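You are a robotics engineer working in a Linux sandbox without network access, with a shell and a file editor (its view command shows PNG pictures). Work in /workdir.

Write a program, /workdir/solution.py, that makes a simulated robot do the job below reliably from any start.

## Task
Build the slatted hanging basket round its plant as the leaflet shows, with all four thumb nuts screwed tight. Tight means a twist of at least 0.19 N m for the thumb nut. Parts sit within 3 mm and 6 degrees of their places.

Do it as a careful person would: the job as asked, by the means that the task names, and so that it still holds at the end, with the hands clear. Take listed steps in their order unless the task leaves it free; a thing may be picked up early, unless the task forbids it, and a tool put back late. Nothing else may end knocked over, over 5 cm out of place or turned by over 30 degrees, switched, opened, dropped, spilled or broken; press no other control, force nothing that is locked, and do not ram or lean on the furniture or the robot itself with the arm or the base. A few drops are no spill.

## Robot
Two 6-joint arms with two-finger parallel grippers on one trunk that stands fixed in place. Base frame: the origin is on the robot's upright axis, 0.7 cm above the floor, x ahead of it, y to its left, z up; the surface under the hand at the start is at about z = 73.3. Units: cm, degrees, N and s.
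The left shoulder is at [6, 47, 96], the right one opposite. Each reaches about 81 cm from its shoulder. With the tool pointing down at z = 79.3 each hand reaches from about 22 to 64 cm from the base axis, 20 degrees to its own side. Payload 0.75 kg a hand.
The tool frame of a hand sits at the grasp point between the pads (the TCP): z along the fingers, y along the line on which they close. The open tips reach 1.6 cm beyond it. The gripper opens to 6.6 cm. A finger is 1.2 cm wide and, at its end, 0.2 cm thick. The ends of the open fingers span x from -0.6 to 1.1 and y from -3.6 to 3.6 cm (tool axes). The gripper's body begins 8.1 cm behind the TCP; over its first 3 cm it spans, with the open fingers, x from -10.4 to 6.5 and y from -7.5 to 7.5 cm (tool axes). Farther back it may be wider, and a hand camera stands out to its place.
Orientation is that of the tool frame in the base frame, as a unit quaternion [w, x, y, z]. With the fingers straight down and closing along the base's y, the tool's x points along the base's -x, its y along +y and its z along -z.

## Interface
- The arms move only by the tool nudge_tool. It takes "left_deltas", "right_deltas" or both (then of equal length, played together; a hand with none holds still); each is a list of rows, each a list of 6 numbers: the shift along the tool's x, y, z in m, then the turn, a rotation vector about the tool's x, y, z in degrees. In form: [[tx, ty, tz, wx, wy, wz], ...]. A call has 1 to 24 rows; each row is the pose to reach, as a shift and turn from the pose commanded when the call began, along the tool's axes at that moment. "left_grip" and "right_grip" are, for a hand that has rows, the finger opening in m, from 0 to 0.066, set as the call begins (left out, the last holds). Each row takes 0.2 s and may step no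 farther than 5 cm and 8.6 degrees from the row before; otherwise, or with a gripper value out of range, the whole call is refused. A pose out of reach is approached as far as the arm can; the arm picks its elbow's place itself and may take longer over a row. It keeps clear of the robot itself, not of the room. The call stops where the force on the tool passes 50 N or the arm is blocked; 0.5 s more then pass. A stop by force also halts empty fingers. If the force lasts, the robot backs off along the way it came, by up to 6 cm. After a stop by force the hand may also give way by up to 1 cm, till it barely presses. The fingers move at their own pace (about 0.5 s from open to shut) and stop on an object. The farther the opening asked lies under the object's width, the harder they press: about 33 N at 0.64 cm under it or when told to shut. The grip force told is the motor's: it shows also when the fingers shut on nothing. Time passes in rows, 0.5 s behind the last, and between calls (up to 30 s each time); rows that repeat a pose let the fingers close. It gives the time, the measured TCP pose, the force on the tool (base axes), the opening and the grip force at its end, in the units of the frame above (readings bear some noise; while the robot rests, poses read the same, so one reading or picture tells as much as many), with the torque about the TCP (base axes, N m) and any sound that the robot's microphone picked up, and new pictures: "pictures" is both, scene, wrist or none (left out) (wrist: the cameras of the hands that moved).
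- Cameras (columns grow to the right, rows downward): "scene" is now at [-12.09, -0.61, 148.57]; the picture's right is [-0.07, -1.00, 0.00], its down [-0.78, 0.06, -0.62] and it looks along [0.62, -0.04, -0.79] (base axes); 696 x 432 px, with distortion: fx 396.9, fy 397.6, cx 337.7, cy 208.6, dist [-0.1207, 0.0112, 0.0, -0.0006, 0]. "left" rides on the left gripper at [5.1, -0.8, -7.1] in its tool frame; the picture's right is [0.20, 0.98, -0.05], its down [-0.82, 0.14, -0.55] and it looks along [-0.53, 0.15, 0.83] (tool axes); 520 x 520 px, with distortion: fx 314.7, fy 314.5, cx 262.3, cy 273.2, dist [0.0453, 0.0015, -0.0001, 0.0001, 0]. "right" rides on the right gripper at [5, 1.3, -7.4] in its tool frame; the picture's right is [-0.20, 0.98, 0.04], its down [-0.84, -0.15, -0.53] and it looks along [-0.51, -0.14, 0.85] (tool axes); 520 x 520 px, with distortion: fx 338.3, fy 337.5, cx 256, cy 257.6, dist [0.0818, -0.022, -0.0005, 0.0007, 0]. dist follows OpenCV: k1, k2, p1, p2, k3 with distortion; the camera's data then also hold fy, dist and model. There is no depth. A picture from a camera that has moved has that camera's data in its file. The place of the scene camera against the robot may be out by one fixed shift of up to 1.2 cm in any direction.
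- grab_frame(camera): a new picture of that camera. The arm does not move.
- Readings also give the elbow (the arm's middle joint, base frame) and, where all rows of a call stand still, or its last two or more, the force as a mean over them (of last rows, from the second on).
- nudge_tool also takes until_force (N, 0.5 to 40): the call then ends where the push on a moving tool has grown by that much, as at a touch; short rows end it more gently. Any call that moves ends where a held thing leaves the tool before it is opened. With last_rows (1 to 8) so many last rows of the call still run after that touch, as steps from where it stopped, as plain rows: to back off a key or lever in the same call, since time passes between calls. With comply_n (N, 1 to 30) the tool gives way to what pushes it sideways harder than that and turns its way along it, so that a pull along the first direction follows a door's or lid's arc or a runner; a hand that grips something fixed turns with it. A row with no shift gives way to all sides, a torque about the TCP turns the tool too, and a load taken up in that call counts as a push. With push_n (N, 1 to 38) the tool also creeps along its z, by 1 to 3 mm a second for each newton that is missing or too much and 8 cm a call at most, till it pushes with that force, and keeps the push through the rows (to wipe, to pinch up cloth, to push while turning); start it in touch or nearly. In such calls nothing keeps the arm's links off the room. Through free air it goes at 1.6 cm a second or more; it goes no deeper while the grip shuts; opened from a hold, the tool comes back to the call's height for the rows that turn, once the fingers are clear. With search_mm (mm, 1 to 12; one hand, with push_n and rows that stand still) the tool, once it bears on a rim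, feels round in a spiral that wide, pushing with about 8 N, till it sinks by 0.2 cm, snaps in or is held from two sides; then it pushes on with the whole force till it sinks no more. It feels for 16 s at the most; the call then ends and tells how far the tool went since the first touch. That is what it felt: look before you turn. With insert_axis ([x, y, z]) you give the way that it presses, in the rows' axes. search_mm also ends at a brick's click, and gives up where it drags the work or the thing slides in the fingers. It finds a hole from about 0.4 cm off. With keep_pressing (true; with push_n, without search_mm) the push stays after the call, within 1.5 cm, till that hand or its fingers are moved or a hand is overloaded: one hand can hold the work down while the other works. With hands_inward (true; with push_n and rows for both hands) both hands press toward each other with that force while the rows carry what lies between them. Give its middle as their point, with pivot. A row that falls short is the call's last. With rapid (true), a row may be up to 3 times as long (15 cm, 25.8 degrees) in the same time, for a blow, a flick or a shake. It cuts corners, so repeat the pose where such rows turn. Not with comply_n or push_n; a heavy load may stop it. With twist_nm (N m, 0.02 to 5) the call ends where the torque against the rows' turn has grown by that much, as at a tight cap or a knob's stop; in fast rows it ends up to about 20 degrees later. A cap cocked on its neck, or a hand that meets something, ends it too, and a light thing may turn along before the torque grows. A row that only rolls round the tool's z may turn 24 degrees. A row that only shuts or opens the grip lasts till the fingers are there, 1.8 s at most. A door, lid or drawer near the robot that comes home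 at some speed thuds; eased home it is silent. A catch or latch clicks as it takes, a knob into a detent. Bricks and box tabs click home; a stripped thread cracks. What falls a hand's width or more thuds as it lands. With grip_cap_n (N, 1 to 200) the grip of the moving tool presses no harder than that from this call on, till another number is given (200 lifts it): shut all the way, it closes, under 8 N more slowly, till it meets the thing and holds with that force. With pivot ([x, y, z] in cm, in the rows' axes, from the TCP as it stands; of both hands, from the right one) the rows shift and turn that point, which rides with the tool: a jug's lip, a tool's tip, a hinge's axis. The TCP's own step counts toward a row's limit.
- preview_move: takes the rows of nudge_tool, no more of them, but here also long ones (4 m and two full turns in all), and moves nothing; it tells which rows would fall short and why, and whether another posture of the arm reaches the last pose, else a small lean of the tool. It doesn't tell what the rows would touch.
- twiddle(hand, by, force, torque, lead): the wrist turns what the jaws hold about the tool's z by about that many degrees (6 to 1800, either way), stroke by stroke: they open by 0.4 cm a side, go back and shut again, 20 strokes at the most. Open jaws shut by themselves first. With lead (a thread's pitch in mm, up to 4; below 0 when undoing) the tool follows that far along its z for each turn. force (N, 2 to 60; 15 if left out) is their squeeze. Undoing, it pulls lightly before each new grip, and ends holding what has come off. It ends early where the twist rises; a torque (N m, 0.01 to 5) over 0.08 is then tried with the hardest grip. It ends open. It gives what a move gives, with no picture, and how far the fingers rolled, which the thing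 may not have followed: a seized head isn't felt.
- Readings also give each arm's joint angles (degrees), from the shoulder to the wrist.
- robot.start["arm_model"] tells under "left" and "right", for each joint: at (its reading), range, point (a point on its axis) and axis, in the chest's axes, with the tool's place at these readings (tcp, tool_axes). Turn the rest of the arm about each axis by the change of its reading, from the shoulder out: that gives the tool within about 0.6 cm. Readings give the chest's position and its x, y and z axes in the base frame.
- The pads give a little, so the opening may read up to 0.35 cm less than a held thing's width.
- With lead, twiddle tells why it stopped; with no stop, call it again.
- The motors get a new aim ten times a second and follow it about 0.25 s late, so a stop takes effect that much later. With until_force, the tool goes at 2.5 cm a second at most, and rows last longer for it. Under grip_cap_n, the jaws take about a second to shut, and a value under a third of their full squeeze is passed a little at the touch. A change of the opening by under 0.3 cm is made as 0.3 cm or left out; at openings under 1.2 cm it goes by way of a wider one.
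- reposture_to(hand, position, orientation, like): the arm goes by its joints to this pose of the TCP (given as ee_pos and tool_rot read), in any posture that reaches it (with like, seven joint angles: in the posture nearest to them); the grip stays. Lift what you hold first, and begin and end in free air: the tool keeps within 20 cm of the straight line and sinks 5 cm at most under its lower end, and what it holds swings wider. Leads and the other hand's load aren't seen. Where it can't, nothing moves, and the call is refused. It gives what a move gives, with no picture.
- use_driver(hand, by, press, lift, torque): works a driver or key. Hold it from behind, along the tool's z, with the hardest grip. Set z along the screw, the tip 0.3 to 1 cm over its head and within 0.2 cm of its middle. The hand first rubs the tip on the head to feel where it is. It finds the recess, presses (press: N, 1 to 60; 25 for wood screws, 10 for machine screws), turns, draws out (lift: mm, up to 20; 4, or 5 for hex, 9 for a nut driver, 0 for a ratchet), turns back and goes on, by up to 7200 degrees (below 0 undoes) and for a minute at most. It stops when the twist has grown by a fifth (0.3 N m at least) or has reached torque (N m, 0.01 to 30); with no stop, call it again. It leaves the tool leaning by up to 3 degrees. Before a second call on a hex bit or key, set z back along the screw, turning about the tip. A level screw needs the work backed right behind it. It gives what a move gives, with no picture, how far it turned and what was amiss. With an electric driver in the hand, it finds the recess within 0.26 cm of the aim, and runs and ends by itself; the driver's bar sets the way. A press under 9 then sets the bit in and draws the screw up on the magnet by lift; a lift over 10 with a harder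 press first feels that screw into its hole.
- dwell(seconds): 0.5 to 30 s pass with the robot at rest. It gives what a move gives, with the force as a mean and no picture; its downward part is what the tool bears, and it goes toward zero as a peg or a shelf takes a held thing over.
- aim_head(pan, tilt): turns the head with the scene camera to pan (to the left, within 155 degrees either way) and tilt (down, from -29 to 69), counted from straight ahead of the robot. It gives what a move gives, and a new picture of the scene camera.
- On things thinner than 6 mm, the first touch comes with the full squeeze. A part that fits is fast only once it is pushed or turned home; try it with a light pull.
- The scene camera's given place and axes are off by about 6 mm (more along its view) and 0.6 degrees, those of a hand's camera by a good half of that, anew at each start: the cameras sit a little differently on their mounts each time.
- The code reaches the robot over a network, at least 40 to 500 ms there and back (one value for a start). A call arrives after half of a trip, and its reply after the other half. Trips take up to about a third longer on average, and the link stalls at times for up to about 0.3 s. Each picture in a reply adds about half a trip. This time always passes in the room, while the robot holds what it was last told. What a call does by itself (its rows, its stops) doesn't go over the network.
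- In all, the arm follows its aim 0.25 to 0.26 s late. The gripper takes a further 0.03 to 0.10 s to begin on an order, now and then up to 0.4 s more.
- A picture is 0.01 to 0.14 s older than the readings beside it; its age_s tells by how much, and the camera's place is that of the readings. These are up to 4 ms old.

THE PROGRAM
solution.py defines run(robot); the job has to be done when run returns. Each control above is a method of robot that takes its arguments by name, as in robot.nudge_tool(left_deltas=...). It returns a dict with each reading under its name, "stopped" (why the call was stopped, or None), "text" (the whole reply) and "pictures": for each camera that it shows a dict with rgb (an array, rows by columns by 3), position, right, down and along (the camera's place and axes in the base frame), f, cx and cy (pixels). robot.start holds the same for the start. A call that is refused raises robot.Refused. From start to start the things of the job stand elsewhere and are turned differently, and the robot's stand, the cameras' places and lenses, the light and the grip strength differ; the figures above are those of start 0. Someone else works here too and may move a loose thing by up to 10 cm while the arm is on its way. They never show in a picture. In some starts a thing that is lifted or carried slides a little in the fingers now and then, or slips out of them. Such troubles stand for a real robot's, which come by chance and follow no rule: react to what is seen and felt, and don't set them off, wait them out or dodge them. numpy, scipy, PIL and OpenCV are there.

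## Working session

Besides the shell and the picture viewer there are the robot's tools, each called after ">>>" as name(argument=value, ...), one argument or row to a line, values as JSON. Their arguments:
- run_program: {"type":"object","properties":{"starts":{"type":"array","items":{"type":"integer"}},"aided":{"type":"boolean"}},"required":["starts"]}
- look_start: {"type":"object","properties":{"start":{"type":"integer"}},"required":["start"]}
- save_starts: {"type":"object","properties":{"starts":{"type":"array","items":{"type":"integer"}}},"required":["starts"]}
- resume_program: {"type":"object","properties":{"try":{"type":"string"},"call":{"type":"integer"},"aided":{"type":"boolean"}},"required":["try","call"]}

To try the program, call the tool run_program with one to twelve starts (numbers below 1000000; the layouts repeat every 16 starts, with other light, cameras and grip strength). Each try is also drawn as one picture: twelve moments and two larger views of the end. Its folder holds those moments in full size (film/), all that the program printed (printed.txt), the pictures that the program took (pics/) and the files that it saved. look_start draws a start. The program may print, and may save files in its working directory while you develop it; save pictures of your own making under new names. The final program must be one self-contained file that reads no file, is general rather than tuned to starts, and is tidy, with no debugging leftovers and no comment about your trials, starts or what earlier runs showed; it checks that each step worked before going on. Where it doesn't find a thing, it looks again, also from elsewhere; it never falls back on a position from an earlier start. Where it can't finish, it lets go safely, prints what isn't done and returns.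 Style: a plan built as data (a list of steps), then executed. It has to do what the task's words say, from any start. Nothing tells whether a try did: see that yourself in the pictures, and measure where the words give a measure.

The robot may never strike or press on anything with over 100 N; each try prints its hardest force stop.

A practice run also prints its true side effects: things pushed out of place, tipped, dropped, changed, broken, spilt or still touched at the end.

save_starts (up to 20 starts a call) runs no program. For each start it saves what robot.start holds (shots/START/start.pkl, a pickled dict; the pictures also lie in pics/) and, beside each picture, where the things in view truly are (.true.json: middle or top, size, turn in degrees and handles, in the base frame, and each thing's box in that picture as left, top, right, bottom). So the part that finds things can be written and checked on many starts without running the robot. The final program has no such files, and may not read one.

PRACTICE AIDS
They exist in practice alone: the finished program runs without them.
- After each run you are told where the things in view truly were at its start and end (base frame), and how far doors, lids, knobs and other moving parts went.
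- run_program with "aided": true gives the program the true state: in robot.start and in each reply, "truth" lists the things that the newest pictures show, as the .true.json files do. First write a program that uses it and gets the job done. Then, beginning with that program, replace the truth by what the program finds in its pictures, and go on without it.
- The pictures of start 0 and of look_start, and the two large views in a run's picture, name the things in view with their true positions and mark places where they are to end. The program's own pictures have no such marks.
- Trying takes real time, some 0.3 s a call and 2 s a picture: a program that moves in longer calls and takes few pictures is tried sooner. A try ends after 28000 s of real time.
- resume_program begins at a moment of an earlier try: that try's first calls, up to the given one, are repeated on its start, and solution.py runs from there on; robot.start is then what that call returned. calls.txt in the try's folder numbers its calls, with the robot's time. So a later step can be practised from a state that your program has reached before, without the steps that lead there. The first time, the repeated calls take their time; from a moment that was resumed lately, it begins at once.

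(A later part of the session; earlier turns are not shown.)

```bash
cd /workdir && cat src/00_head.py src/20_arm.py src/80_hand.py
```

```text
"""Build the slatted hanging basket round its plant.

Lengths are in cm, angles in degrees, all places in the robot's base frame.
"""
import copy
import itertools
from dataclasses import dataclass, replace
from functools import cache, cached_property

import cv2
import numpy as np
from scipy import ndimage
from scipy.sparse import coo_matrix
from scipy.sparse.csgraph import connected_components
from scipy.spatial.transform import Rotation
import devlog as dev  # DEV


class Setback(Exception):
    """An attempt went wrong in a way that another attempt may put right."""


# ---------------------------------------------------------------- arms

FINGERTIP = 1.6           # how far the tips reach beyond the grasp point
WIDE_OPEN, SHUT = 6.6, 0.08
WRIST_TO_TOOL = np.array([[0.0, 0, 1], [0, 1, 0], [-1, 0, 0]])
MOTOR_LOW = np.array([-100.0, -60, 24, -150, 8, -168])
MOTOR_HIGH = np.array([100.0, 69.3, 165, 150, 122, 168])
STIFFNESS = np.array([3.5, 3.5, 4.2, 1.0, 1.0, 0.25])      # of the motors, in N m for each degree
# A finger's cross-sections, from the tip back: z, lowest x, highest x, thickness.
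FINGER = np.array([[1.6, -0.6, 0.7, 0.2], [-1.4, -1.5, 1.6, 1.3],
                   [-4.8, -2.6, 2.6, 2.0], [-7.8, -2.3, 2.3, 2.2]])


@cache
def finger_points(gap, side):
    """Points on the surface of one finger, in the tool frame."""
    z = np.linspace(FINGER[-1, 0], FINGER[0, 0], 15)
    low, high, thick = (np.interp(z, FINGER[::-1, 0], FINGER[::-1, k]) for k in (1, 2, 3))
    return np.vstack([np.c_[low + (high - low) * across, side * (gap / 2 + thick * out), z]
                      for across in (0, 0.25, 0.5, 0.75, 1) for out in (0, 1)])


def box_points(xs, ys, zs, step=0.9):
    spans = [np.linspace(a, b, int(np.ceil((b - a) / step)) + 1) for a, b in (xs, ys, zs)]
    grid = np.stack(np.meshgrid(*spans, indexing="ij"), -1)
    shell = np.ones(grid.shape[:3], bool)
    shell[1:-1, 1:-1, 1:-1] = False
    return grid[shell]


class Arm:
    """One arm: its kinematics, its calibration and its moves, which make up for joint friction."""

    def __init__(self, robot, side):
        self.robot, self.side = robot, side
        self.inward = 1 if side == "right" else -1
        model = robot.start["arm_model"][side]
        points = np.array(model["point"]) + robot.start["chest position"]
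        self.shoulder = points[1]
        start = self._angles(model["at"])
        self.upper = (points[3] - points[1]) @ rot_z(start[0]) @ rot_y(start[1]) * [1, 0, 1]
        self.fore = norm(points[5] - points[3])
        self.hand = norm(np.subtract(model["tcp"], model["point"][5]))
        self.offsets = np.zeros(6)
        self.calibrated = False
        # Where a motor comes to rest against its aim after moving down (row 0) or up (row 1).
        self.lag = np.array([[0.15, 1.15, 0.6, 0.3, 0.3, 0.15], [-0.15, -0.7, -0.45, -0.2, -0.2, -0.15]])
        self.sense = np.zeros(6)
        self.read(robot.start)
        self.aim, self.anchored = self.motors.copy(), False
        self.mount = self.pose.inverse @ View(robot.start["pictures"][side]).pose
        self.body = np.vstack([box_points((-1.9, 1.9), (-7.5, 7.5), (-10.2, -7.8)),
                               box_points((-3, 3), (-3.5, 3.5), (-17, -9), 1.5),
                               box_points((-10.4, -3), (-2.2, 2.2), (-14, -10), 1.2),
                               box_points((-3, 1.4), (-1, 1), (-2, 0.4)) + self.mount.p])

    def _angles(self, reading):
        return np.delete(reading, 2) * [self.inward, 1, 1, self.inward, 1, self.inward]

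    def forward(self, joints):
        upper = rot_z(joints[0]) @ rot_y(joints[1])
        fore = upper @ rot_y(joints[2] - 90)
        hand = fore @ rot_x(joints[3]) @ rot_y(joints[4]) @ rot_x(joints[5])
        tip = self.shoulder + upper @ self.upper + fore[:, 0] * self.fore + hand[:, 0] * self.hand
        return Pose(tip, hand @ WRIST_TO_TOOL)

    def pose_at(self, motors):
        return self.forward(motors + self.offsets)

    @property
    def pose(self):
        return self.pose_at(self.motors)

    def solve(self, pose, margin=0.0):
        """The motor angles that put the tool at this pose, or None if it is out of reach."""
        wrist = pose.p - pose.R[:, 2] * self.hand - self.shoulder
        span, upper = norm(wrist), norm(self.upper)
        bend = (span ** 2 - upper ** 2 - self.fore ** 2) / (2 * upper * self.fore)
        if abs(bend) >= 1:
            return None
        crook = np.arctan2(self.upper[0], self.upper[2])
        rise = np.arccos((span ** 2 + upper ** 2 - self.fore ** 2) / (2 * span * upper))
        base = np.degrees([np.arctan2(wrist[1], wrist[0]),
                           np.arctan2(norm(wrist[:2]), wrist[2]) - rise - crook, np.arccos(bend) + crook])
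        m = (rot_z(base[0]) @ rot_y(base[1] + base[2] - 90)).T @ pose.R @ WRIST_TO_TOOL.T
        hand = np.degrees([np.arctan2(m[1, 0], -m[2, 0]), np.arccos(np.clip(m[0, 0], -1, 1)),
                           np.arctan2(m[0, 1], m[0, 2])])
        motors, margin = np.r_[base, hand] - self.offsets, margin * np.array([1, 0.5, 0.7, 1, 1.5, 1])
        if np.any(motors < MOTOR_LOW + margin) or np.any(motors > MOTOR_HIGH - margin):
            return None
        return motors

    def reach_to(self, point):
        return norm(np.asarray(point)[..., :2] - self.shoulder[:2])

    def forearm(self, motors):
        """Points along the arm's middle line from the wrist to the elbow."""
        joints, tool = motors + self.offsets, self.pose_at(motors)
        elbow = self.shoulder + rot_z(joints[0]) @ rot_y(joints[1]) @ self.upper
        return np.linspace(tool([0, 0, -self.hand]), elbow, 12)

    def jacobian(self, motors, point=(0, 0, 0)):
        """Shift of a point of the tool frame for one degree of each motor."""
        here = self.forward(motors)(point)
        return np.array([self.forward(motors + step)(point) - here for step in np.eye(6) * 0.01]).T * 100

    def read(self, reply):
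        """Take over a reply's readings; the tool's place refines the rounded joint angles."""
        rough = self._angles(reply[f"{self.side}_joint angles"])
        slope = self.jacobian(rough)
        miss = reply[f"{self.side}_ee_pos"] - self.forward(rough).p
        self.motors = rough + slope.T @ np.linalg.solve(slope @ slope.T + 0.15 * np.eye(3), miss)
        self.gap = reply[f"{self.side}_finger_gap"]
        self.force = np.array(reply[f"{self.side}_force"])
        self.twist = -self.forward(self.motors).R[:, 2] @ reply[f"{self.side}_ft_torque"]

    def send(self, aims, grip=None, look=False, **options):
        """Play a list of motor aims as rows. Returns the hand camera's view if one is asked for."""
        aims = list(aims)
        while aims:
            batch, aims = aims[:20], aims[20:]
            origin = self.forward(self.aim).inverse
            steps = [origin @ self.forward(aim) for aim in batch]
            call = {f"{self.side}_deltas": [np.r_[s.p / 100, to_rotvec(s.R)].tolist() for s in steps]}
            if grip is not None:
                call[f"{self.side}_grip"] = float(np.clip(grip, 0, WIDE_OPEN)) / 100
            if look and not aims:
                call["pictures"] = "wrist"
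            reply = self.robot.nudge_tool(**call, **options)
            self.read(reply)
            self.aim = batch[-1].copy()
            if reply["stopped"]:
                self.aim, self.anchored = self.motors.copy(), False
                raise Setback(f"the {self.side} arm was stopped: {reply['stopped']}")
        return View(reply["pictures"][self.side], self) if look else None

    def anchor(self):
        """In free air, give the arm an absolute aim, so that later rows start from a known pose."""
        if not self.anchored:
            motors = np.clip(self.motors, MOTOR_LOW, MOTOR_HIGH)
            pose = self.forward(motors)
            like = np.insert(motors * [self.inward, 1, 1, self.inward, 1, self.inward], 2, 0)
            quaternion = np.roll(Rotation.from_matrix(pose.R).as_quat(), 1)
            reply = self.robot.reposture_to(hand=self.side, position=pose.p.tolist(),
                                            orientation=quaternion.tolist(), like=like.tolist())
            self.read(reply)
            self.aim, self.anchored = motors, not reply["stopped"]

    def _lead(self, sense):
        """How far each aim must lie ahead for a motor that moves in this sense (0: rests)."""
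        return -(self.lag[0] * (1 - sense) + self.lag[1] * (1 + sense)) / 2

    def follow(self, path, hold=0, learn=True, **options):
        """Move along a list of motor angles, one to a row."""
        path = np.array([self.motors, *path])
        travel = np.abs(np.diff(path, axis=0)).sum(0)
        aims = []
        for before, after in zip(path, path[1:]):
            self.sense = np.where(np.abs(after - before) > 1e-4, np.sign(after - before), self.sense) * (travel > 0.03)
            aims += self._between(aims[-1] if aims else self.aim, after + self._lead(self.sense), 4.8, 8.4)
        view = self.send(aims + aims[-1:] * hold, **options)
        if learn:
            last_run = (path[-1] - np.where(self.sense > 0, path.min(0), path.max(0))) * self.sense
            moved = np.abs(self.motors - path[0]) > 0.05
            for joint in np.flatnonzero((last_run > 0.03) & (self.sense != 0)):
                miss = np.clip(self.motors[joint] - path[-1, joint], -0.6, 0.6)
                self.lag[int(self.sense[joint] > 0), joint] += (0.35 if moved[joint] else 0.6) * miss
        return view

    def _between(self, start, end, shift, turn):
        """Motor angles from start (left out) to end in steps of at most this shift and turn."""
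        count = 1
        while True:
            path = [start + (end - start) * k / count for k in range(count + 1)]
            poses = [self.forward(motors) for motors in path]
            worst = max(max(norm(b.p - a.p) / shift, norm(to_rotvec(a.R.T @ b.R)) / turn)
                        for a, b in zip(poses, poses[1:]))
            worst = max(worst, np.abs(end - start).max() / count / 12)
            if worst <= 1:
                return path[1:]
            count = max(count + 1, int(count * worst))

    def reach(self, pose):
        motors = self.solve(pose)
        if motors is None:
            raise Setback(f"a pose is out of the {self.side} arm's reach")
        return motors

    def line(self, start, end, step):
        """Motor angles along a straight line of the tool."""
        count = max(1, int(np.ceil(max(norm(end.p - start.p) / step, norm(to_rotvec(start.R.T @ end.R)) / 7))))
        return [self.reach(start.towards(end, (k + 1) / count)) for k in range(count)]

    def sweep(self, start, end):
        """Motor angles along the joints' shortest way, with a pause at its start so that no corner is cut."""
        return [start] + self._between(start, end, 3.4, 7.5)

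    def level_sweep(self, start, end):
        """Like sweep, but by way of a pose in which a load is as level as at both ends."""
        middle, turn = (start + end) / 2, self.pose_at(start).towards(self.pose_at(end), 0.5).R
        stops = [self.solve(Pose(self.pose_at(middle).p, rot_z(yaw) @ turn)) for yaw in (0, 180)]
        stop = min((stop for stop in stops if stop is not None), key=lambda stop: norm(stop - middle), default=middle)
        return self.sweep(start, stop) + self.sweep(stop, end)

    def way(self, start, pose):
        """Motor angles to a pose: along a straight line if the arm can follow one."""
        try:
            return [start] + self.line(self.pose_at(start), pose, 2.5)
        except Setback:
            return self.sweep(start, self.reach(pose))

    def slide(self, *poses, step=2.5, **options):
        """Move the tool in straight lines through these poses."""
        path = []
        for start, end in zip((self.pose, *poses), poses):
            path += self.line(start, end, step)
        return self.follow(path, **options)

    def swing(self, pose, **options):
        """Move to a pose by the joints' shortest way."""
        return self.follow(self.sweep(self.motors, self.reach(pose))[1:], **options)

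    def settle(self, pose, tolerance, points=((0, 0, 0),), slack=0.15, tries=10):
        """Correct until these tool points lie within tolerance sideways, and within slack in height."""
        wanted = self.reach(pose)
        weights = np.tile([1 / tolerance, 1 / tolerance, 1 / slack], len(points))
        slope = np.vstack([self.jacobian(wanted + self.offsets, point) for point in points]) * weights[:, None]
        for attempt in range(tries + 1):
            miss = pose(points) - self.pose(points)
            error = wanted - self.motors
            if norm(miss[:, :2]).max() < tolerance and np.abs(miss[:, 2]).max() < slack and np.abs(error).max() < 1.2:
                return True
            if attempt < tries:
                self.follow([self.motors + self._fewest_motors(slope, miss.ravel() * weights, error)], hold=1)
        return False

    @staticmethod
    def _fewest_motors(slope, miss, error):
        """The correction with the least expected miss: each motor that moves adds its own scatter."""
        scatter = np.array([0.07, 0.1, 0.1, 0.16, 0.16, 0.12])
        slope, miss = np.vstack([slope, np.eye(6) / 0.9]), np.r_[miss, error / 0.9]
        best, least = error, np.inf
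        for used in itertools.product((False, True), repeat=6):
            used = np.array(used)
            if used.any():
                step = np.zeros(6)
                step[used] = np.linalg.lstsq(slope[:, used], miss, rcond=None)[0]
                likely = np.sign(step) * np.maximum(np.abs(step), 1.5 * scatter)
                cost = np.sum((slope @ likely - miss) ** 2) + np.sum((slope * scatter * used) ** 2)
                if cost < least:
                    best, least = step, cost
        return best

    def rest(self, rows=1, **options):
        """Hold still, to work the fingers or to take a picture."""
        return self.send([self.aim] * rows, **options)

    def roll(self, angle, **options):
        """Turn the last joint alone to this angle."""
        angles = np.linspace(self.aim[5], angle, int(abs(angle - self.aim[5]) / 23.5) + 2)[1:]
        return self.send([np.r_[self.aim[:5], value] for value in angles], **options)

    def press(self, force):
        """Push with this force (N) on whatever keeps the tool where it is."""
        torques = self.jacobian(self.motors + self.offsets).T @ force * np.degrees(0.01)
        self.sense[:] = 0
        aim = self.motors + self._lead(self.sense) + torques / STIFFNESS
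        aim[5] = self.motors[5]
        self.send([(self.aim + aim) / 2, aim])

    def above(self, bearing, radius, height, yaw=0.0, pitch=0.0, roll=0.0):
        """A pose with the fingers about downward, given round the shoulder; angles count inward."""
        facing = rot_z(self.inward * bearing)
        turn = rot_z(self.inward * yaw) @ rot_y(-pitch) @ rot_x(self.inward * roll)
        return Pose(self.shoulder * [1, 1, 0] + facing @ [radius, 0, height], facing @ turn @ FINGERS_DOWN)



# ---------------------------------------------------------------- handling parts

POT_GRIP, FULL_GRIP = 8, 200            # N
# How far a part may sit off its expected place in the fingers: shifts and turns in the tool's axes.
IN_HAND = np.array([0.2, 0.12, 0.2, 1.0, 2.0, 1.0])


class Hand:
    """What one arm can do with parts: look at them, take them, carry them and set them down."""

    def __init__(self, arm, planner):
        self.arm, self.planner, self.bench = arm, planner, planner.bench
        self.part = self.grasp = self.hold = None       # what it holds, how, and its pose in the tool frame

    def travel(self, goal, grip=None, look=False):
        """Go to a pose along a clear way. The fingers close on the way, but open only once they are there."""
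        arm = self.arm
        load = replace(self.part, pose=self.hold).skin() if self.part else None
        path = self.planner.room(self.part).route(arm, goal, arm.gap, load)
        if grip is None or grip < arm.gap + 0.2:
            return arm.follow(path, hold=2, grip=grip, look=look)
        arm.follow(path)
        return arm.rest(2, grip=grip, look=look)

    def viewpoint(self, point, turn, distance=13.0, aside=0.0):
        """A free pose of the tool, turned about like this, from which its camera sees a point."""
        room = self.planner.room(self.part)
        load = replace(self.part, pose=self.hold).skin() if self.part else None
        opening = self.arm.gap if self.part else WIDE_OPEN
        outward = unit((point - self.arm.shoulder) * [1, 1, 0])
        options = itertools.product((0, -3, 3, -6, 6, 10), (0, 2, 4, 6, 9, -3), (0, 8, 16, -8, -16, -28), (0, -25, 25))
        for farther, pull, tilt, yaw in sorted(options, key=lambda option: np.abs(option) @ [1, 1, 0.33, 0.2]):
            leaning = from_rotvec(np.cross(outward, UP) * tilt) @ rot_z(yaw) @ turn
            pose = Pose(point - leaning @ [-3, aside, distance + farther] - outward * pull, leaning)
            motors = self.arm.solve(pose, margin=2)
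            if motors is not None and room.around(self.arm, motors, opening, load) > 1.5:
                return pose
        raise Setback(f"the {self.arm.side} hand finds no place to look from")

    def inspect(self, part, turn):
        """Look at a part on the table from close by and measure where it is."""
        top = part.foot + UP * part.size[2]
        distance = 17 if part.kind in ("floor", "plant") else 13
        view = self.travel(self.viewpoint((part.foot + top) / 2, turn, distance), grip=WIDE_OPEN, look=True)
        fits, foot, yaw = [fit_on_table(part, [view])], part.foot, part.pose.yaw
        if part.kind != "plant":
            if fits[0][1] < 0.65:
                chart = Chart([view], top, (12, 12), 0.2, 0.3)
                for _, found in chart.match(part.kind, part.scale, norm(chart.points - top) < 1.8, 0.3)[:1]:
                    foot, yaw = found.foot, yaw + (part.kind != "nut") * wrap(found.pose.yaw - yaw, 180)
            fits.append(recognise(part.lying(np.r_[foot[:2], self.bench.height], yaw, 0), [view]))
        self._accept(part, *best_fit(fits), view)

    @staticmethod
    def _accept(part, measured, share, view):
        dev.fit("look", part, measured, share, view)  # DEV
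        if share < 0.5:
            raise Setback(f"{NAMES[part.kind]} doesn't look as expected")
        part.pose = Pose(measured.pose.p, rot_z(measured.pose.yaw)) if part.kind == "floor" else measured.pose
        part.view = view

    def take(self, part, grasp):
        """Pick a part up from the table. Tells whether it did: it doesn't if the part lies another way than planned."""
        arm, planned = self.arm, part.pose
        self.planner.misses.append(planned @ grasp.tool)
        self.inspect(part, (planned @ grasp.tool).R)
        if norm(to_rotvec(planned.R.T @ part.pose.R)) > 15:
            return False
        back = Pose([0, 0, -grasp.approach])
        path = self.planner.room_for(part).route(arm, part.pose @ grasp.tool @ back, grasp.opening)
        view = arm.follow(path, hold=2, grip=grasp.opening, look=True)
        self._accept(part, *fit_on_table(part, [part.view, view, view], 0.5), view)
        tool = part.pose @ grasp.tool
        fine = 0.06 if part.kind == "nut" else 0.15
        arm.settle(tool @ back, 0.15, slack=0.4, tries=3)
        arm.slide(tool @ Pose([0, 0, -0.3]), step=0.8, hold=1)
        if norm(arm.pose.p - tool.p) > 0.9:
            raise Setback(f"the fingers met something on their way to {NAMES[part.kind]}")
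        arm.settle(tool, fine, slack=0.1, tries=4)
        dev.log("at grasp", (tool.inverse @ arm.pose).p, arm.force)  # DEV
        slip = arm.pose.inverse @ tool
        self.grasp, self.hold = grasp, Pose(slip.p * [1, 0, 1], rot_y(to_rotvec(slip.R)[1])) @ grasp.tool.inverse
        arm.rest(2, grip=0, grip_cap_n=POT_GRIP if part.kind == "plant" else FULL_GRIP)
        dev.log("gap", arm.gap, grasp.width)  # DEV
        self.check_grip(part)
        self.part = part
        self.planner.misses.pop()
        part.view = arm.slide(arm.pose.raised(2.5), step=1.0, hold=1, look=True)
        return True

    def check_grip(self, part):
        if not max(0.94 * self.grasp.width - 0.35, SHUT) < self.arm.gap < self.grasp.width + 0.35:
            raise Setback(f"the fingers don't hold {NAMES[part.kind]} as they should")

    def measure_hold(self, views, amounts=IN_HAND):
        """Measure how the part sits in the fingers, and blank it out of these views."""
        self.check_grip(self.part)
        views = [view.in_tool_frame() for view in views]
        amounts = amounts * ([1, 1, 1, 1, 1, 0] if self.part.kind == "nut" else 1)
        held, share = replace(self.part, pose=self.hold), 0.0
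        for widening in (1, 3):
            spread = spread_about(self.hold.inverse @ Pose(UP * 0.7), amounts * widening)
            fit = fit_edges(replace(held, pose=self.hold), views, spread)
            if fit[1] > share + 0.06:
                held, share = fit
        dev.fit("hold", replace(held, pose=self.hold), held, share, views[-1])  # DEV
        if share < 0.5:
            raise Setback(f"{NAMES[self.part.kind]} has slid in the fingers")
        self.hold = held.pose
        for view in views:
            view.blank(held.skin())

    def lower(self, pose, depth):
        """Let the tool down to this pose, and on by up to depth, until the load bears. Returns how far above it is."""
        arm = self.arm
        arm.slide(pose.raised(0.3), step=0.8, hold=1, learn=False)
        for height in np.arange(0, -depth, -0.25):
            arm.slide(pose.raised(height), hold=1, learn=False)
            dev.log("lower", height, arm.pose.p - pose.p, arm.force)  # DEV
            if arm.pose.p[2] - pose.p[2] > height + (0.3 if arm.force[2] > 3 else 0.9):
                break
        arm.press(np.zeros(3))
        return arm.pose.p[2] - pose.p[2]

    def release(self):
        self.part = None
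        self.arm.rest(2, grip=self.grasp.opening, grip_cap_n=FULL_GRIP)

    def back_off(self):
        self.arm.follow(self.arm.way(self.arm.motors, self.arm.pose @ Pose([0, 0, -self.grasp.approach])))

    def give_up(self):
        """Draw back from whatever the hand was doing, and lay down the loose part that it may still hold."""
        arm = self.arm
        if self.grasp and arm.gap < self.grasp.opening - 0.3 and (not self.part or arm.gap <= SHUT):
            arm.press(np.zeros(3))
            self.release()
        arm.follow(arm.way(arm.motors, self.planner.room().lifted(arm, arm.pose.raised(3))), learn=False)
        arm.anchor()
        if self.part:
            room = self.planner.room(self.part)
            self.put_down(next(spot for spot in self.planner.free_spots(self.part, [arm], self.part.tilt)
                               if room.strain(arm, spot, self.grasp, least=0.7) < np.inf))

    def put_down(self, spot):
        """Set the held part on the table."""
        part, laid, tool = self.part, replace(self.part, pose=spot), spot @ self.grasp.tool
        tool = tool.raised(laid.foot[2] - replace(part, pose=tool @ self.hold).foot[2])
        self.travel(tool.raised(2.2))
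        if self.arm.gap <= SHUT:
            raise Setback(f"{NAMES[part.kind]} has slipped out of the fingers")
        self.lower(tool, 0.8)
        foot = np.r_[replace(part, pose=self.arm.pose @ self.hold).foot[:2], laid.foot[2]]
        part.pose = part.lying(foot, spot.yaw, laid.tilt).pose
        self.release()
        self.back_off()
```

```bash
cd /workdir && cat src/85_build.py src/90_job.py
```

```text
# ---------------------------------------------------------------- building

# Twists in N m: the sign that a nut has come down, the least that counts as tight (0.19 and a margin), the aim.
SEATED, TIGHT, SNUG = 0.13, 0.26, 0.31
# Sideways shifts and turns with which one try after another is aimed at a hole.
TRIES = [(0, 0, 0), (0, 0, 0), (0.1, 0, 0), (-0.1, 0, 0), (0, 0.07, 0.6), (0, -0.07, -0.6), (0, 0.1, 0), (0, -0.1, 0)]
NUT_ON_ROD = (0.07, 0.07, 0.4, 0, 0, 0, 0)     # spread of a nut about its seat


class Builder(Hand):
    """The hand that builds parts into the basket."""

    def measure_floor(self):
        """Measure from several sides how the floor stands."""
        floor = self.bench.floor
        facing = heading(floor.pose.p - self.arm.shoulder)
        turns = [rot_z(facing + yaw) @ FINGERS_DOWN for yaw in (0, -50, 50)]
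        views = []
        if not any(part.built for part in self.bench.parts):
            self.inspect(floor, turns.pop(0))
            views.append(floor.view)
        views += [self.view_basket(turn) for turn in turns]
        measured, share = self.bench.fit_basket(views, (0.3, 0.3, 0.2, 0.7, 0.7, 1.2, 0))
        dev.basket(self.bench, floor.pose, measured, share, views)  # DEV
        if share < 0.55:
            raise Setback("the basket's floor isn't where it was")
        self.bench.move_basket(measured.pose)
        self.bench.site, self.bench.measured = measured.pose, True

    def view_basket(self, turn):
        return self.travel(self.viewpoint(self.bench.floor.at(UP * ROD_TOP), turn, 11), grip=WIDE_OPEN, look=True)

    def measure_basket(self, views, pivot=None):
        """Find where the basket has slid to since it was last measured, or how far it has turned about a pivot."""
        bench, floor, site = self.bench, self.bench.floor, self.bench.site
        top = Pose(UP * ROD_TOP * floor.scale)
        middle = [*floor.pose(top.p)[:2], site(top.p)[2]]
        last = Pose(middle, rot_z(floor.pose.yaw - site.yaw) @ site.R) @ top.inverse
        guesses = [(last, 0.25), (last, 0.7)]
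        if pivot is not None:
            guesses += [(Pose(pivot, rot_z(-turn)) @ last.shifted(-pivot), 0.5) for turn in range(6, 100, 6)]
        measured, share = replace(floor, pose=last), 0.0
        for count, (guess, drift) in enumerate(guesses):
            if count < 2 or share < 0.62:
                bench.move_basket(guess)
                fit = bench.fit_basket(views, spread_about(top, (drift, drift, 0.1, 0.3, 0.3, 5 * drift)))
                if fit[1] > share + 0.05:
                    measured, share = fit
        bench.move_basket(measured.pose if share >= 0.5 else last)
        dev.basket(bench, last, measured, share, views)  # DEV
        if share < 0.5:
            raise Setback("the basket isn't where it was")

    def over(self, seat, height):
        """The tool's pose that has the held part so high above its seat."""
        return self.bench.floor.pose @ seat.raised(height) @ self.hold.inverse

    def clear_of_rods(self, tool):
        return tool.raised(max(2.5, self.bench.floor.at(UP * ROD_TOP)[2] + 3 - tool.p[2]))

    def line_up(self, seat, height):
        """Bring the held part above its seat, measuring both on the way."""
        tool, floor = self.over(seat, height), self.bench.floor
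        aside = np.sign(tool.inverse(floor.pose.p)[1]) * 2.5
        views = [self.travel(self.viewpoint(floor.at(UP * ROD_TOP), tool.R, 11, aside), look=True),
                 self.travel(tool, look=True)]
        self.measure_hold(views)
        self.measure_basket(views)

    def set_plant(self, seat, drop):
        """Stand the pot in its ring."""
        arm, ring = self.arm, (RING_TOP - SIZE["floor"][2]) * self.part.scale
        self.measure_hold([self.part.view])
        self.travel(self.over(seat, 13))
        for x, y, _ in TRIES:
            view = arm.slide(self.over(seat, ring + 1.2), step=1.5, hold=2, look=True)
            self.measure_hold([view])
            aimed = seat.shifted([2 * x, 2 * y, 0])
            arm.slide(self.over(aimed, ring + 0.4), step=0.5, hold=1)
            arm.settle(self.over(aimed, ring + 0.4), 0.06, [self.hold.p], slack=0.25, tries=6)
            if self.lower(self.over(aimed, 0), 0.6) < 0.6:
                self.commit(seat)
                self.release()
                return self.back_off()
        raise Setback("the pot doesn't go into its ring")

    def thread(self, seat, drop):
        """Slide a slat or a strap down over its two rods."""
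        arm, top = self.arm, ROD_TOP * self.part.scale - seat.p[2]
        self.measure_hold([self.part.view])
        for x, y, yaw in TRIES:
            self.line_up(seat, top + 2.2)
            ahead = -np.sign(self.hold.R[0, 0])
            if self._enter(seat @ Pose([x, y * ahead, 0], rot_z(yaw)), top):
                self.commit(seat)
                arm.slide(self.over(seat, min(drop + 0.15, top - 0.9)), step=0.8, hold=1, learn=False, until_force=25)
                dev.log("down", drop, self.arm.pose.p - self.over(seat, drop + 0.15).p, self.arm.force)  # DEV
                self.release()
                return arm.slide(self.clear_of_rods(arm.pose), step=1.5)
            arm.slide(arm.pose.raised(2.5), step=0.8, learn=False)
        raise Setback(f"{NAMES[self.part.kind]} doesn't go over its rods")

    def _enter(self, seat, top):
        """Lower the held part onto the rods' ends. Tells whether both went into its holes."""
        arm, before = self.arm, self.hold
        holes = self.hold(np.array([[-ROD, 0, 0], [ROD, 0, 0]]) * self.part.scale)
        arm.slide(self.over(seat, top + 0.45), step=0.6, hold=1)
        arm.settle(self.over(seat, top + 0.35), 0.045, holes)
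        dev.log("settled", (arm.pose(holes) - self.over(seat, top + 0.35)(holes)).ravel())  # DEV
        for depth in (0.3, 0.9):
            tool = self.over(seat, top - depth)
            view = arm.slide(tool, step=0.35, hold=1, learn=False, look=depth > 0.5)
            dev.log("depth", depth, (arm.pose(holes) - tool(holes)).ravel(), arm.force)  # DEV
            if arm.pose.p[2] - tool.p[2] + arm.force[2] / 40 > 0.55:
                return False
        self.measure_hold([view])
        return abs(to_rotvec(before.R.T @ self.hold.R)[1]) < 2.8

    def commit(self, seat):
        """From here on the held part belongs to the basket, and is not to be carried off again."""
        self.part.pose, self.part.built = self.bench.floor.pose @ seat, True
        self.part = None

    def check_seat(self, part):
        """See that a part sits in its seat; free it if it hangs on its rods."""
        for _ in range(3):
            measured = self.measure_built(part)
            if self.sits(measured, part):
                return
            if part.kind != "plant":
                self.unwedge(measured, part.pose)
        raise Setback(f"{NAMES[part.kind]} doesn't sit in its seat")

    @staticmethod
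    def sits(measured, part):
        return np.abs(measured.skin() - part.skin())[:, 2].max() < 0.55

    def measure_built(self, part):
        """A built-in part as it is seen, from several sides unless it plainly sits in its seat."""
        middle, views, turn = part.pose(UP * part.size[2] / 2), [], self.arm.pose.R

        def fit(height):
            guess = replace(part, pose=part.pose.raised(height))
            edges = self.bench.edges_in_sight(guess, model_edges(part.kind), views, part)
            return fit_edges(guess, views, (0.06, 0.06, 0.4, 0.5, 2, 0.4, 0), edges)

        for yaw in (0, -45, 45):
            views.append(self.travel(self.viewpoint(middle, turn, 16), grip=WIDE_OPEN, look=True))
            self.measure_basket(views)
            measured, share = fit(0)
            dev.fit("seat", part, measured, share, views[-1])  # DEV
            if share > 0.55 and self.sits(measured, part):
                return measured
            turn = rot_z(heading(middle - self.arm.shoulder) + yaw) @ FINGERS_DOWN
        heights = np.arange(0, self.bench.floor.at(UP * ROD_TOP)[2] - part.pose.p[2], 0.7)
        measured, share = max(map(fit, heights), key=lambda found: found[1])
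        dev.fit("hangs", part, measured, share, views[-1])  # DEV
        if share < 0.5:
            raise Setback(f"{NAMES[part.kind]} isn't to be seen in its seat")
        return measured

    def unwedge(self, part, seat):
        """Bring one end of a part that hangs askew on its rods level with the other, so that it slides on."""
        arm, ways = self.arm, self.planner.takes(self.arm, part, [grasp for grasp in part.grasps if grasp.builds])
        if not ways:
            raise Setback(f"{NAMES[part.kind]} hangs on its rods where the hand can't get at it")
        self.grasp = ways[0][1]
        tool, other_end = part.pose @ self.grasp.tool, self.grasp.tool.p * [-1.4, 0, 0]
        self.travel(self.clear_of_rods(tool).raised(6), grip=self.grasp.opening)
        arm.slide(tool.raised(2), step=1.2, hold=1)
        arm.settle(tool.raised(2), 0.15, slack=0.4, tries=3)
        arm.slide(tool, step=0.8, hold=1)
        arm.settle(tool, 0.08, tries=4)
        arm.rest(2, grip=0)
        self.check_grip(part)
        level = seat.raised(part.pose(other_end)[2] - seat(other_end)[2])
        arm.slide(level @ self.grasp.tool, step=0.3, hold=1, learn=False)
        dev.log("levelled", arm.pose.p - (level @ self.grasp.tool).p, arm.force)  # DEV
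        self.release()
        arm.slide(self.clear_of_rods(arm.pose), step=1.5)

    def turning_range(self, tool):
        """The widest run of the last joint's angles in which the hand stays clear of the plant and the leaflet."""
        room = Room(self.bench, [part for part in self.bench.parts if part.kind == "plant"])
        motors = self.arm.reach(Pose(tool.p, self.along_rods(tool.p)))
        angles = np.arange(-160, 161, 8)
        runs = ndimage.label([room.around(self.arm, np.r_[motors[:5], angle], 3.5) > 0.2 for angle in angles])[0]
        if np.bincount(runs, runs > 0).max() < 8:
            raise Setback("there is no room to turn a nut")
        return angles[runs == np.bincount(runs, runs > 0).argmax()][[0, -1]]

    def along_rods(self, place, angle=0.0):
        """The turn of a tool at this place that points down the rods, with its last joint at this angle."""
        floor = self.bench.floor.pose
        turn = floor.R @ rot_z(heading(place - self.arm.shoulder) - floor.yaw) @ FINGERS_DOWN
        return turn @ rot_z(angle - self.arm.reach(Pose(place, turn))[5])

    def start_nut(self, seat, top):
        """Set the held nut on its rod and give it its first turn."""
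        arm, floor, tool = self.arm, self.bench.floor, self.over(seat, 0)
        self.measure_hold([self.part.view])
        first, last = self.turning_range(tool)
        seat = seat @ Pose(R=rot_z(-heading(tool.R.T @ self.along_rods(tool.p, max(first, -135))[:, 0])))
        for x, y, _ in TRIES:
            self.line_up(seat, top + 2.2)
            aimed = seat.shifted([x, y, 0])
            arm.slide(self.over(aimed, top + 0.45), step=0.6, hold=1)
            arm.settle(self.over(aimed, top + 0.35), 0.045, [self.hold.p])
            arm.slide(self.over(aimed, top - 0.7), step=0.3, hold=1, learn=False)
            dev.log("pressed", arm.pose.p - self.over(seat, top).p, arm.force, first, last)  # DEV
            off = floor.pose.inverse(arm.pose(self.hold.p)) - seat.p
            if off[2] < top - 0.28 and norm(off[:2]) < 0.3:
                self.commit(seat)
                arm.press(-4 * UP)
                arm.roll(last)
                arm.press(np.zeros(3))
                return arm.rest(2, grip=self.grasp.width + 1)
            arm.slide(arm.pose.raised(2.5), step=0.8, learn=False)
        raise Setback("a nut doesn't go onto its rod")

    def tighten(self, nut):
        """Turn a nut that is on its rod, stroke by stroke, until the wrist feels it tight. Returns the twist."""
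        arm, opening, grip = self.arm, nut.size[1] + 1, UP * (HUB_TOP + 0.25 + FINGERTIP)
        self.grasp = replace(nut.grasps[0], opening=opening)
        first, last = self.turning_range(nut.pose @ Pose(grip))
        if norm(arm.pose.p - nut.pose(grip)) > 1.5:
            turn = self.along_rods(nut.pose(grip), (first + last) / 2)
            views = [self.view_basket(turn), self.travel(Pose(nut.pose(grip + 3 * UP), turn), grip=opening, look=True)]
            self.measure_basket(views)
            if fit_edges(nut, views, NUT_ON_ROD)[1] < 0.45:
                nut.built = False
                raise Setback("a nut has come off its rod")
            arm.settle(Pose(nut.pose(grip + 2 * UP), turn), 0.1, tries=4)
            arm.slide(Pose(nut.pose(grip), turn), step=0.6, hold=1)
        twist, weight = 0.0, 16.0
        for _ in range(int(5500 / (last - first))):
            height = self.measure_nut(nut, arm.rest(2, grip=opening, look=True))
            if twist >= TIGHT:
                break
            arm.settle(Pose(nut.pose(grip), self.along_rods(nut.pose(grip), arm.motors[5])), 0.12, tries=4)
            arm.roll(first)
            arm.rest(2, grip=0)
            self.check_grip(nut)
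            twist, weight = self.stroke(last, twist, weight)
        arm.rest(2, grip=opening)
        arm.slide(arm.pose.raised(3.5), step=1.0)
        dev.log("TIGHT", twist, height)  # DEV
        if twist < TIGHT or height > 0.5:
            raise Setback("a nut doesn't come tight on its strap")
        return twist

    def stroke(self, last, twist, weight):
        """Turn the gripped nut on until it is snug or the wrist at its end.

        Meanwhile the hand weighs on the basket, down and a little inward, so that it doesn't turn along.
        Returns the twist that was reached and the weight for the next stroke.
        """
        arm, floor, twists, slow = self.arm, self.bench.floor, [0.0], int(twist > SEATED)
        before, inward = arm.pose.p, unit((floor.pose.p - arm.pose.p) * [1, 1, 0])
        arm.press((0.06 * inward - UP) * weight)
        while arm.aim[5] < last and slow < 9 and np.mean(twists[-2:]) < SNUG:
            if slow == 1:
                arm.press((0.16 * inward - UP) * weight * 1.35)
            arm.roll(min(last, arm.aim[5] + (10 if slow else 40)))
            if arm.pose.p[2] < before[2] - 0.5:
                weight *= 0.7
                break
            twists.append(arm.twist)
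            slow = slow + 1 if max(twists[-2:]) > SEATED else 0
        dev.log("stroke", np.array(twists[1:]), arm.force, arm.pose.p - before)  # DEV
        arm.press(np.zeros(3))
        self.bench.move_basket(floor.pose.shifted((arm.pose.p - before) * [1, 1, 0]))
        return np.convolve(twists, [0.5, 0.5]).max(), min(weight * 1.25, 24) if slow == 9 else weight

    def measure_nut(self, nut, view):
        """Measure the basket, and how high a nut on its rod still stands above its seat."""
        self.measure_basket([view], nut.pose.p)
        measured, share = fit_edges(nut, [view], NUT_ON_ROD)
        dev.fit("nut", nut, measured, share, view)  # DEV
        if share < 0.45:
            raise Setback("a nut isn't on its rod")
        return measured.pose.p[2] - nut.pose.p[2]



# ---------------------------------------------------------------- the job

class Job:
    """The robot at its table. Each step of the plan is one of these methods."""

    def __init__(self, robot):
        self.robot = robot
        self.arms = {side: Arm(robot, side) for side in ("left", "right")}
        self.bench = self.planner = self.busy = None
        self.hands, self.surveys = {}, 0

    def hand(self, arm):
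        """The hand of this arm, once the other one is out of its way."""
        if self.busy is not arm:
            self.park()
        self.busy = arm
        return self.hands[arm]

    def park(self):
        if self.busy:
            self.hands[self.busy].travel(self.busy.above(*SURVEY_VIEWS[-1]))
        self.busy = None

    def look_round(self, places):
        """Pictures of the table from both hands, from slightly other places each time."""
        shift = np.array([7, -2, 1, 12, 0, 0]) * np.sin(2 * self.surveys)
        self.surveys += 1
        return [arm.swing(arm.above(*(place + shift)), hold=2, grip=WIDE_OPEN, look=True)
                for arm in self.arms.values() for place in places]

    def survey(self):
        for arm in self.arms.values():
            arm.slide(arm.pose.raised(max(0.0, SURVEY_VIEWS[0][2] - arm.pose.p[2])))
            arm.anchor()
            arm.swing(arm.above(*SURVEY_VIEWS[-1]))
        views = self.look_round(SURVEY_VIEWS)
        height = calibrate(self.arms, views)
        for arm in self.arms.values():
            arm.balance = balance_of([view for view in views if view.arm is arm], height)
        bench = Bench(views, height)
        bench.take_stock(views)
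        self.bench, self.planner = bench, Planner(bench, list(self.arms.values()))
        self.hands = {arm: Builder(arm, self.planner) for arm in self.arms.values()}
        dev.bench(bench, views)  # DEV

    def recover(self):
        """After a setback: empty the hand, and see anew where everything is."""
        self.let_go()
        if self.bench:
            self.bench.take_stock(self.look_round(SURVEY_VIEWS[::2]))
            dev.bench(self.bench, None)  # DEV
            if self.bench.measured:
                self.make_room()

    def move(self, part, wanted=()):
        """Lay a part upright where the builder can take it with a wanted grasp. Tells whether there was a way."""
        for _ in range(7):
            move = self.planner.next_move(part, wanted)
            if not move:
                break
            arm, grasp, spot = move
            dev.log("MOVE", arm.side, part.kind, part.tilt, part.pose.p, "to", spot.p, spot.yaw, spot.R[2, 2], grasp.cost)  # DEV
            if self.hand(arm).take(part, grasp):
                self.hand(arm).put_down(spot)
                if not part.tilt:
                    return True
        return False

    def make_room(self):
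        for part in self.planner.in_the_way():
            self.move(part)

    def set_floor(self):
        bench, planner = self.bench, self.planner
        bench.site, grasp = planner.choose_site()
        dev.log("SITE", planner.builder.side, bench.floor.pose.p, bench.site.p, bench.site.yaw - bench.floor.pose.yaw)  # DEV
        self.make_room()
        if grasp:
            self.hand(planner.builder).take(bench.floor, planner.floor_grasp(bench.site, bench.loose()) or grasp)
            self.hand(planner.builder).put_down(bench.site)
        self.hand(planner.builder).measure_floor()
        self.make_room()

    def builder(self):
        """The builder's hand, once the floor is known to stand where it can work on it."""
        if not self.bench.measured:
            if any(part.built for part in self.bench.parts):
                self.hand(self.planner.builder).measure_floor()
            else:
                self.set_floor()
        return self.hand(self.planner.builder)

    def fetch(self, kind, seat):
        """Bring a part of this kind into the builder's hand. Returns its pose in the seat and where to let go."""
        bench, planner = self.bench, self.planner
        for _ in range(6):
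            parts = sorted(bench.loose(kind), key=lambda part: planner.builder.reach_to(part.pose.p))
            if not parts:
                raise Setback(f"{NAMES[kind]} is missing")
            fittings = planner.fittings(bench.floor, kind, seat, planner.room(parts[0] if kind == "plant" else None))
            ways = [(cost + fittings[grasp][0], part, grasp) for part in parts if not part.tilt
                    for cost, grasp in planner.takes(planner.builder, part, fittings)]
            if ways:
                cost, part, grasp = min(ways, key=lambda way: way[0])
                _, pose, drop = fittings[grasp]
                dev.log("TAKE", kind, part.pose.p, cost, grasp.cost, "drop", drop)  # DEV
                if self.builder().take(part, grasp):
                    return bench.floor.pose.inverse @ pose, drop
            elif not fittings or not any(self.move(part, list(fittings)) for part in parts):
                break
        raise Setback(f"no hand can bring {NAMES[kind]} to its seat")

    def build_in(self, kind, seat):
        hand = self.builder()
        if not self.bench.built_at(kind, seat):
            put_in = {"plant": hand.set_plant, "nut": hand.start_nut}.get(kind, hand.thread)
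            put_in(*self.fetch(kind, seat))
        if kind != "nut":
            hand.check_seat(self.bench.built_at(kind, seat))

    def tighten(self, seat):
        self.build_in("nut", seat)
        twist = self.builder().tighten(self.bench.built_at("nut", seat))
        print(f"A nut is tight at {twist:.2f} N m.")

    def let_go(self):
        """Empty the hand and take it away from the work."""
        if self.busy:
            self.hands[self.busy].give_up()
            self.park()

    def attempt(self, action, arguments):
        """Carry out a step, recovering after each setback. Returns what kept it from being done, if anything did."""
        trouble = None
        for _ in range(ATTEMPTS):
            try:
                if trouble:
                    self.recover()
                action(self, *arguments)
                return None
            except Exception as error:
                trouble = error
                print(f"Setback: {error}.")
                dev.trouble(error)  # DEV
        return trouble


ATTEMPTS = 5
LAYERS = ("brown", "brown", "white", "white", "brown", "brown", "strap")
NUT_SEATS = [seat_of("nut", len(LAYERS), corner) for corner in range(4)]

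PLAN = [("look over the table", Job.survey, ()),
        ("stand the floor within reach", Job.set_floor, ()),
        ("stand the plant in its ring", Job.build_in, ("plant", seat_of("plant", 0, 0))),
        ("fetch what the basket would put out of reach", Job.make_room, ()),
        *[(f"thread {NAMES[kind]} of layer {layer + 1} on the rods", Job.build_in, (kind, seat_of(kind, layer, side)))
          for layer, kind in enumerate(LAYERS) for side in (-1, 1)],
        *[step for number, seat in enumerate(NUT_SEATS, 1)
          for step in ((f"start nut {number} on its rod", Job.build_in, ("nut", seat)),
                       (f"screw nut {number} tight", Job.tighten, (seat,)))],
        ("see that the plant still stands in its ring", Job.build_in, ("plant", seat_of("plant", 0, 0))),
        ("take the hands away", Job.let_go, ())]


def run(robot):
    robot = dev.begin(robot)  # DEV
    job = Job(robot)
    for done, (title, action, arguments) in enumerate(PLAN):
        job, skip = dev.step(job, done, title)  # DEV
        if skip: continue  # DEV
        trouble = job.attempt(action, arguments)
        if trouble:
            job.attempt(Job.let_go, ())
            print(f"Could not {title}: {trouble}.")
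            print("Not done: " + "; ".join(step[0] for step in PLAN[done:]) + ".")
            return
    print("The basket is built round its plant, with all four nuts tight.")
```

```bash
cd /workdir && cat lj.py devlog.py && sed -n 680,697p runs/034_start120/calls.txt | cut -c1-400; cat runs/034_start120/printed.txt | cut -c1-200; ls runs/034_start120
```

```text
"""load a run's job checkpoint and its views"""
from cv import *; from mont import mont
def job(run,ck=None):
    cks=sorted(int(f.split('/ck')[-1][:-4]) for f in glob.glob(f'/workdir/runs/{run}/ck*.pkl'))
    ck=max(c for c in cks if ck is None or c<=ck)
    return pickle.load(open(f'/workdir/runs/{run}/ck{ck}.pkl','rb'))[1]
_L={}
def calls(run):
    if run not in _L: _L[run]=dev.load('/workdir/runs/'+run)
    return _L[run]
def view(run,J,n,first=0):
    o=calls(run)[n-first][2];c=list(o['pictures'])[0];a=J.arms[c];a.read(o);return View(dev.withrgb(o)['pictures'][c],a)
import numpy as np, cv2, os, time
np.set_printoptions(precision=2,suppress=True,linewidth=220)
robot=None;T0=time.time();ON=True
def n(): return robot.n if robot else 0
def log(*a):
    if ON: print(f'[{n()}]',*[round(float(x),2) if isinstance(x,(float,np.floating)) else x for x in a])
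def draw(v,part=None,pts=(),m=None):
    from core import model_edges
    im=v.rgb[...,::-1].copy()
    if part is not None:
        m=model_edges(part.kind) if m is None else m;X=part.at(m[:,0]);f=np.einsum('nkj,nj->nk',m[:,2:]@part.pose.R.T,v.pose.p-X)>0;k=np.where(f.all(1),(m[:,2]*m[:,3]).sum(1)<.9,f.any(1))
        for p in v.project(X[k]):
            x,y=np.round(p).astype(int)
            if 0<=x<519 and 0<=y<519: im[y:y+2,x:x+1]=(255,255,0) if v.clear[y,x] else (0,0,255)
    for p in pts: cv2.drawMarker(im,tuple(np.round(v.project(p)).astype(int).clip(-999,999).tolist()),(0,0,255),0,9,1)
    return im
def save(tag,im):
    if robot: os.makedirs('d',exist_ok=True);cv2.imwrite(f'd/{n():04d}_{tag}.jpg',im)
def fit(tag,old,new,share,view):
    from core import to_rotvec
    d=old.pose.inverse@new.pose;log(tag,old.kind,'share',share,d.p,to_rotvec(d.R),*(['z',new.pose.p[2]] if tag=='look' else []));save(tag,draw(view,new))
def basket(B,old,new,share,views):
    from core import to_rotvec,UP,ROD_TOP,Pose,model_edges
    t=Pose(UP*ROD_TOP*new.scale);d=(old@t).inverse@new.pose@t;log('basket',share,d.p,to_rotvec(d.R))
    ims=[draw(v,new,m=m) for v,m in zip(views[-2:],B.edges_in_sight(new,np.vstack([model_edges('floor'),model_edges('rods')]),views[-2:]))]
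    for k,im in enumerate(ims): save(f'basket{k}',im)
    return ims
def bench(B,v):
    from t5 import plot
    log('bench',B.height,B.floor.scale,''.join(p.kind[0] for p in B.parts));v and save('bench',plot(B,v))
RESUME=None;LAST=99;LOG=None
def log(*a):
    if ON: print(f'[{n()}]',*[round(float(x),2) if isinstance(x,(float,np.floating)) else x for x in a],file=LOG)
def begin(r):
    global robot,LOG
    from dev import Rec
    robot=Rec(r);LOG=open('log.txt','w',buffering=1)
    if RESUME: robot.start=__import__('pickle').load(open('/workdir/shots/0/start.pkl','rb'))
    return robot
def step(job,k,title):
    import pickle
    global RESUME
    if RESUME:
        first,old=pickle.load(open(f'/workdir/runs/{RESUME[0]}/ck{RESUME[1]}.pkl','rb'))
        if k<first: return job,True
        job=old;robot.n=RESUME[1];job.robot=robot;RESUME=None;job.planner.__dict__.setdefault('misses',[])
        for a in job.arms.values(): a.robot=robot;a.read(robot.last)
    if k>=LAST: return job,True
    log('=== STEP',k,title,'t',robot.last['clock'],'real',round(time.time()-T0))
    if k: pickle.dump((k,job),open(f'ck{robot.n}.pkl','wb'))
    return job,False
def trouble(e):
    import traceback
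    log('!!! SETBACK',repr(e))
    if type(e).__name__!='Setback': traceback.print_exc(file=LOG)

def margin(part,up,fallen):
    if fallen[1]>max(up[1]-.06,.6): log('margin',part.kind,part.pose.p[:2],up[1],fallen[1],fallen[0].tilt)
680 1342.4 s nudge_tool
681 1343.5 s nudge_tool
682 1344.3 s nudge_tool
683 1345.4 s nudge_tool
684 1346.6 s nudge_tool
685 1348.6 s nudge_tool
686 1349.6 s nudge_tool
687 1352.9 s nudge_tool
688 1354.2 s nudge_tool
689 1355.2 s nudge_tool
690 1356.3 s nudge_tool
691 1357.1 s nudge_tool
692 1357.9 s nudge_tool
693 1358.8 s nudge_tool
694 1360.1 s nudge_tool
695 1361.2 s nudge_tool
696 1362.8 s nudge_tool
697 1364.0 s nudge_tool
Setback: a white slat doesn't look as expected.
Setback: the right arm was stopped: stopped in row 1 (right hand): the held thing left the tool; the commanded
Setback: the right arm was stopped: stopped in row 2 (right hand): the held thing left the tool; the commanded
Setback: no hand can bring a nut to its seat.
Setback: no hand can bring a nut to its seat.
Setback: no hand can bring a nut to its seat.
Setback: no hand can bring a nut to its seat.
Setback: no hand can bring a nut to its seat.
Could not start nut 2 on its rod: no hand can bring a nut to its seat.
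calls.txt
ck115.pkl
ck134.pkl
ck162.pkl
ck184.pkl
ck206.pkl
ck261.pkl
ck280.pkl
ck321.pkl
ck349.pkl
ck37.pkl
ck396.pkl
ck438.pkl
ck486.pkl
ck533.pkl
ck585.pkl
ck608.pkl
ck76.pkl
ck815.pkl
ck95.pkl
d
film
film.png
log.txt
pics
printed.txt
rec.pkl
solution.py
```

```bash
cd /workdir && grep -n "SETBACK" runs/034_*/log.txt | cut -c1-220
```

```text
runs/034_start112/log.txt:110:[252] !!! SETBACK Setback("the left arm was stopped: stopped in row 3 (left hand): the force on the tool changed by as much as was asked; the commanded pose now lies on the row's line, as fa
runs/034_start112/log.txt:183:[391] !!! SETBACK Setback("a white slat doesn't look as expected")
runs/034_start112/log.txt:255:[540] !!! SETBACK Setback("the left arm was stopped: stopped in row 4 (left hand): the force on the tool changed by as much as was asked; the commanded pose now lies on the row's line, as fa
runs/034_start112/log.txt:285:[607] !!! SETBACK Setback('a brown slat is missing')
runs/034_start112/log.txt:288:[626] !!! SETBACK Setback('a brown slat is missing')
runs/034_start112/log.txt:291:[644] !!! SETBACK Setback('a brown slat is missing')
runs/034_start112/log.txt:294:[662] !!! SETBACK Setback('a brown slat is missing')
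runs/034_start112/log.txt:297:[680] !!! SETBACK Setback('a brown slat is missing')
runs/034_start117/log.txt:100:[208] !!! SETBACK Setback("a brown slat doesn't look as expected")
runs/034_start117/log.txt:133:[275] !!! SETBACK Setback('the right arm was stopped: stopped in row 4 (right hand): the held thing left the tool; the commanded pose is now the measured one')
runs/034_start120/log.txt:117:[209] !!! SETBACK Setback("a white slat doesn't look as expected")
runs/034_start120/log.txt:339:[694] !!! SETBACK Setback('the right arm was stopped: stopped in row 1 (right hand): the held thing left the tool; the commanded pose is now the measured one')
runs/034_start120/log.txt:346:[733] !!! SETBACK Setback('the right arm was stopped: stopped in row 2 (right hand): the held thing left the tool; the commanded pose is now the measured one')
runs/034_start120/log.txt:366:[815] !!! SETBACK Setback('no hand can bring a nut to its seat')
runs/034_start120/log.txt:369:[834] !!! SETBACK Setback('no hand can bring a nut to its seat')
runs/034_start120/log.txt:372:[852] !!! SETBACK Setback('no hand can bring a nut to its seat')
runs/034_start120/log.txt:375:[870] !!! SETBACK Setback('no hand can bring a nut to its seat')
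runs/034_start120/log.txt:378:[888] !!! SETBACK Setback('no hand can bring a nut to its seat')
runs/034_start121/log.txt:63:[142] !!! SETBACK Setback("a brown slat doesn't look as expected")
runs/034_start121/log.txt:355:[700] !!! SETBACK Setback('the right arm was stopped: stopped in row 2 (right hand): the held thing left the tool; the commanded pose is now the measured one')
runs/034_start121/log.txt:364:[749] !!! SETBACK Setback('the right arm was stopped: stopped in row 1 (right hand): the held thing left the tool; the commanded pose is now the measured one')
runs/034_start121/log.txt:368:[774] !!! SETBACK Setback("the basket isn't where it was")
runs/034_start121/log.txt:383:[847] !!! SETBACK Setback("the basket isn't where it was")
runs/034_start121/log.txt:388:[873] !!! SETBACK Setback('a nut has come off its rod')
runs/034_start122/log.txt:127:[256] !!! SETBACK Setback('the right arm was stopped: stopped in row 13 (right hand): the held thing left the tool; the commanded pose is now the measured one')
runs/034_start124/log.txt:38:[97] !!! SETBACK Setback("a brown slat doesn't look as expected")
runs/034_start125/log.txt:343:[744] !!! SETBACK Setback('the right arm was stopped: stopped in row 1 (right hand): the held thing left the tool; the commanded pose is now the measured one')
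runs/034_start131/log.txt:121:[221] !!! SETBACK Setback("a white slat doesn't look as expected")
runs/034_start131/log.txt:342:[710] !!! SETBACK Setback('the right arm was stopped: stopped in row 1 (right hand): the held thing left the tool; the commanded pose is now the measured one')
runs/034_start131/log.txt:352:[761] !!! SETBACK Setback('the right arm was stopped: stopped in row 2 (right hand): the held thing left the tool; the commanded pose is now the measured one')
runs/034_start85/log.txt:8:[40] !!! SETBACK Setback("a nut doesn't look as expected")
runs/034_start85/log.txt:418:[893] !!! SETBACK Setback("a nut isn't on its rod")
```

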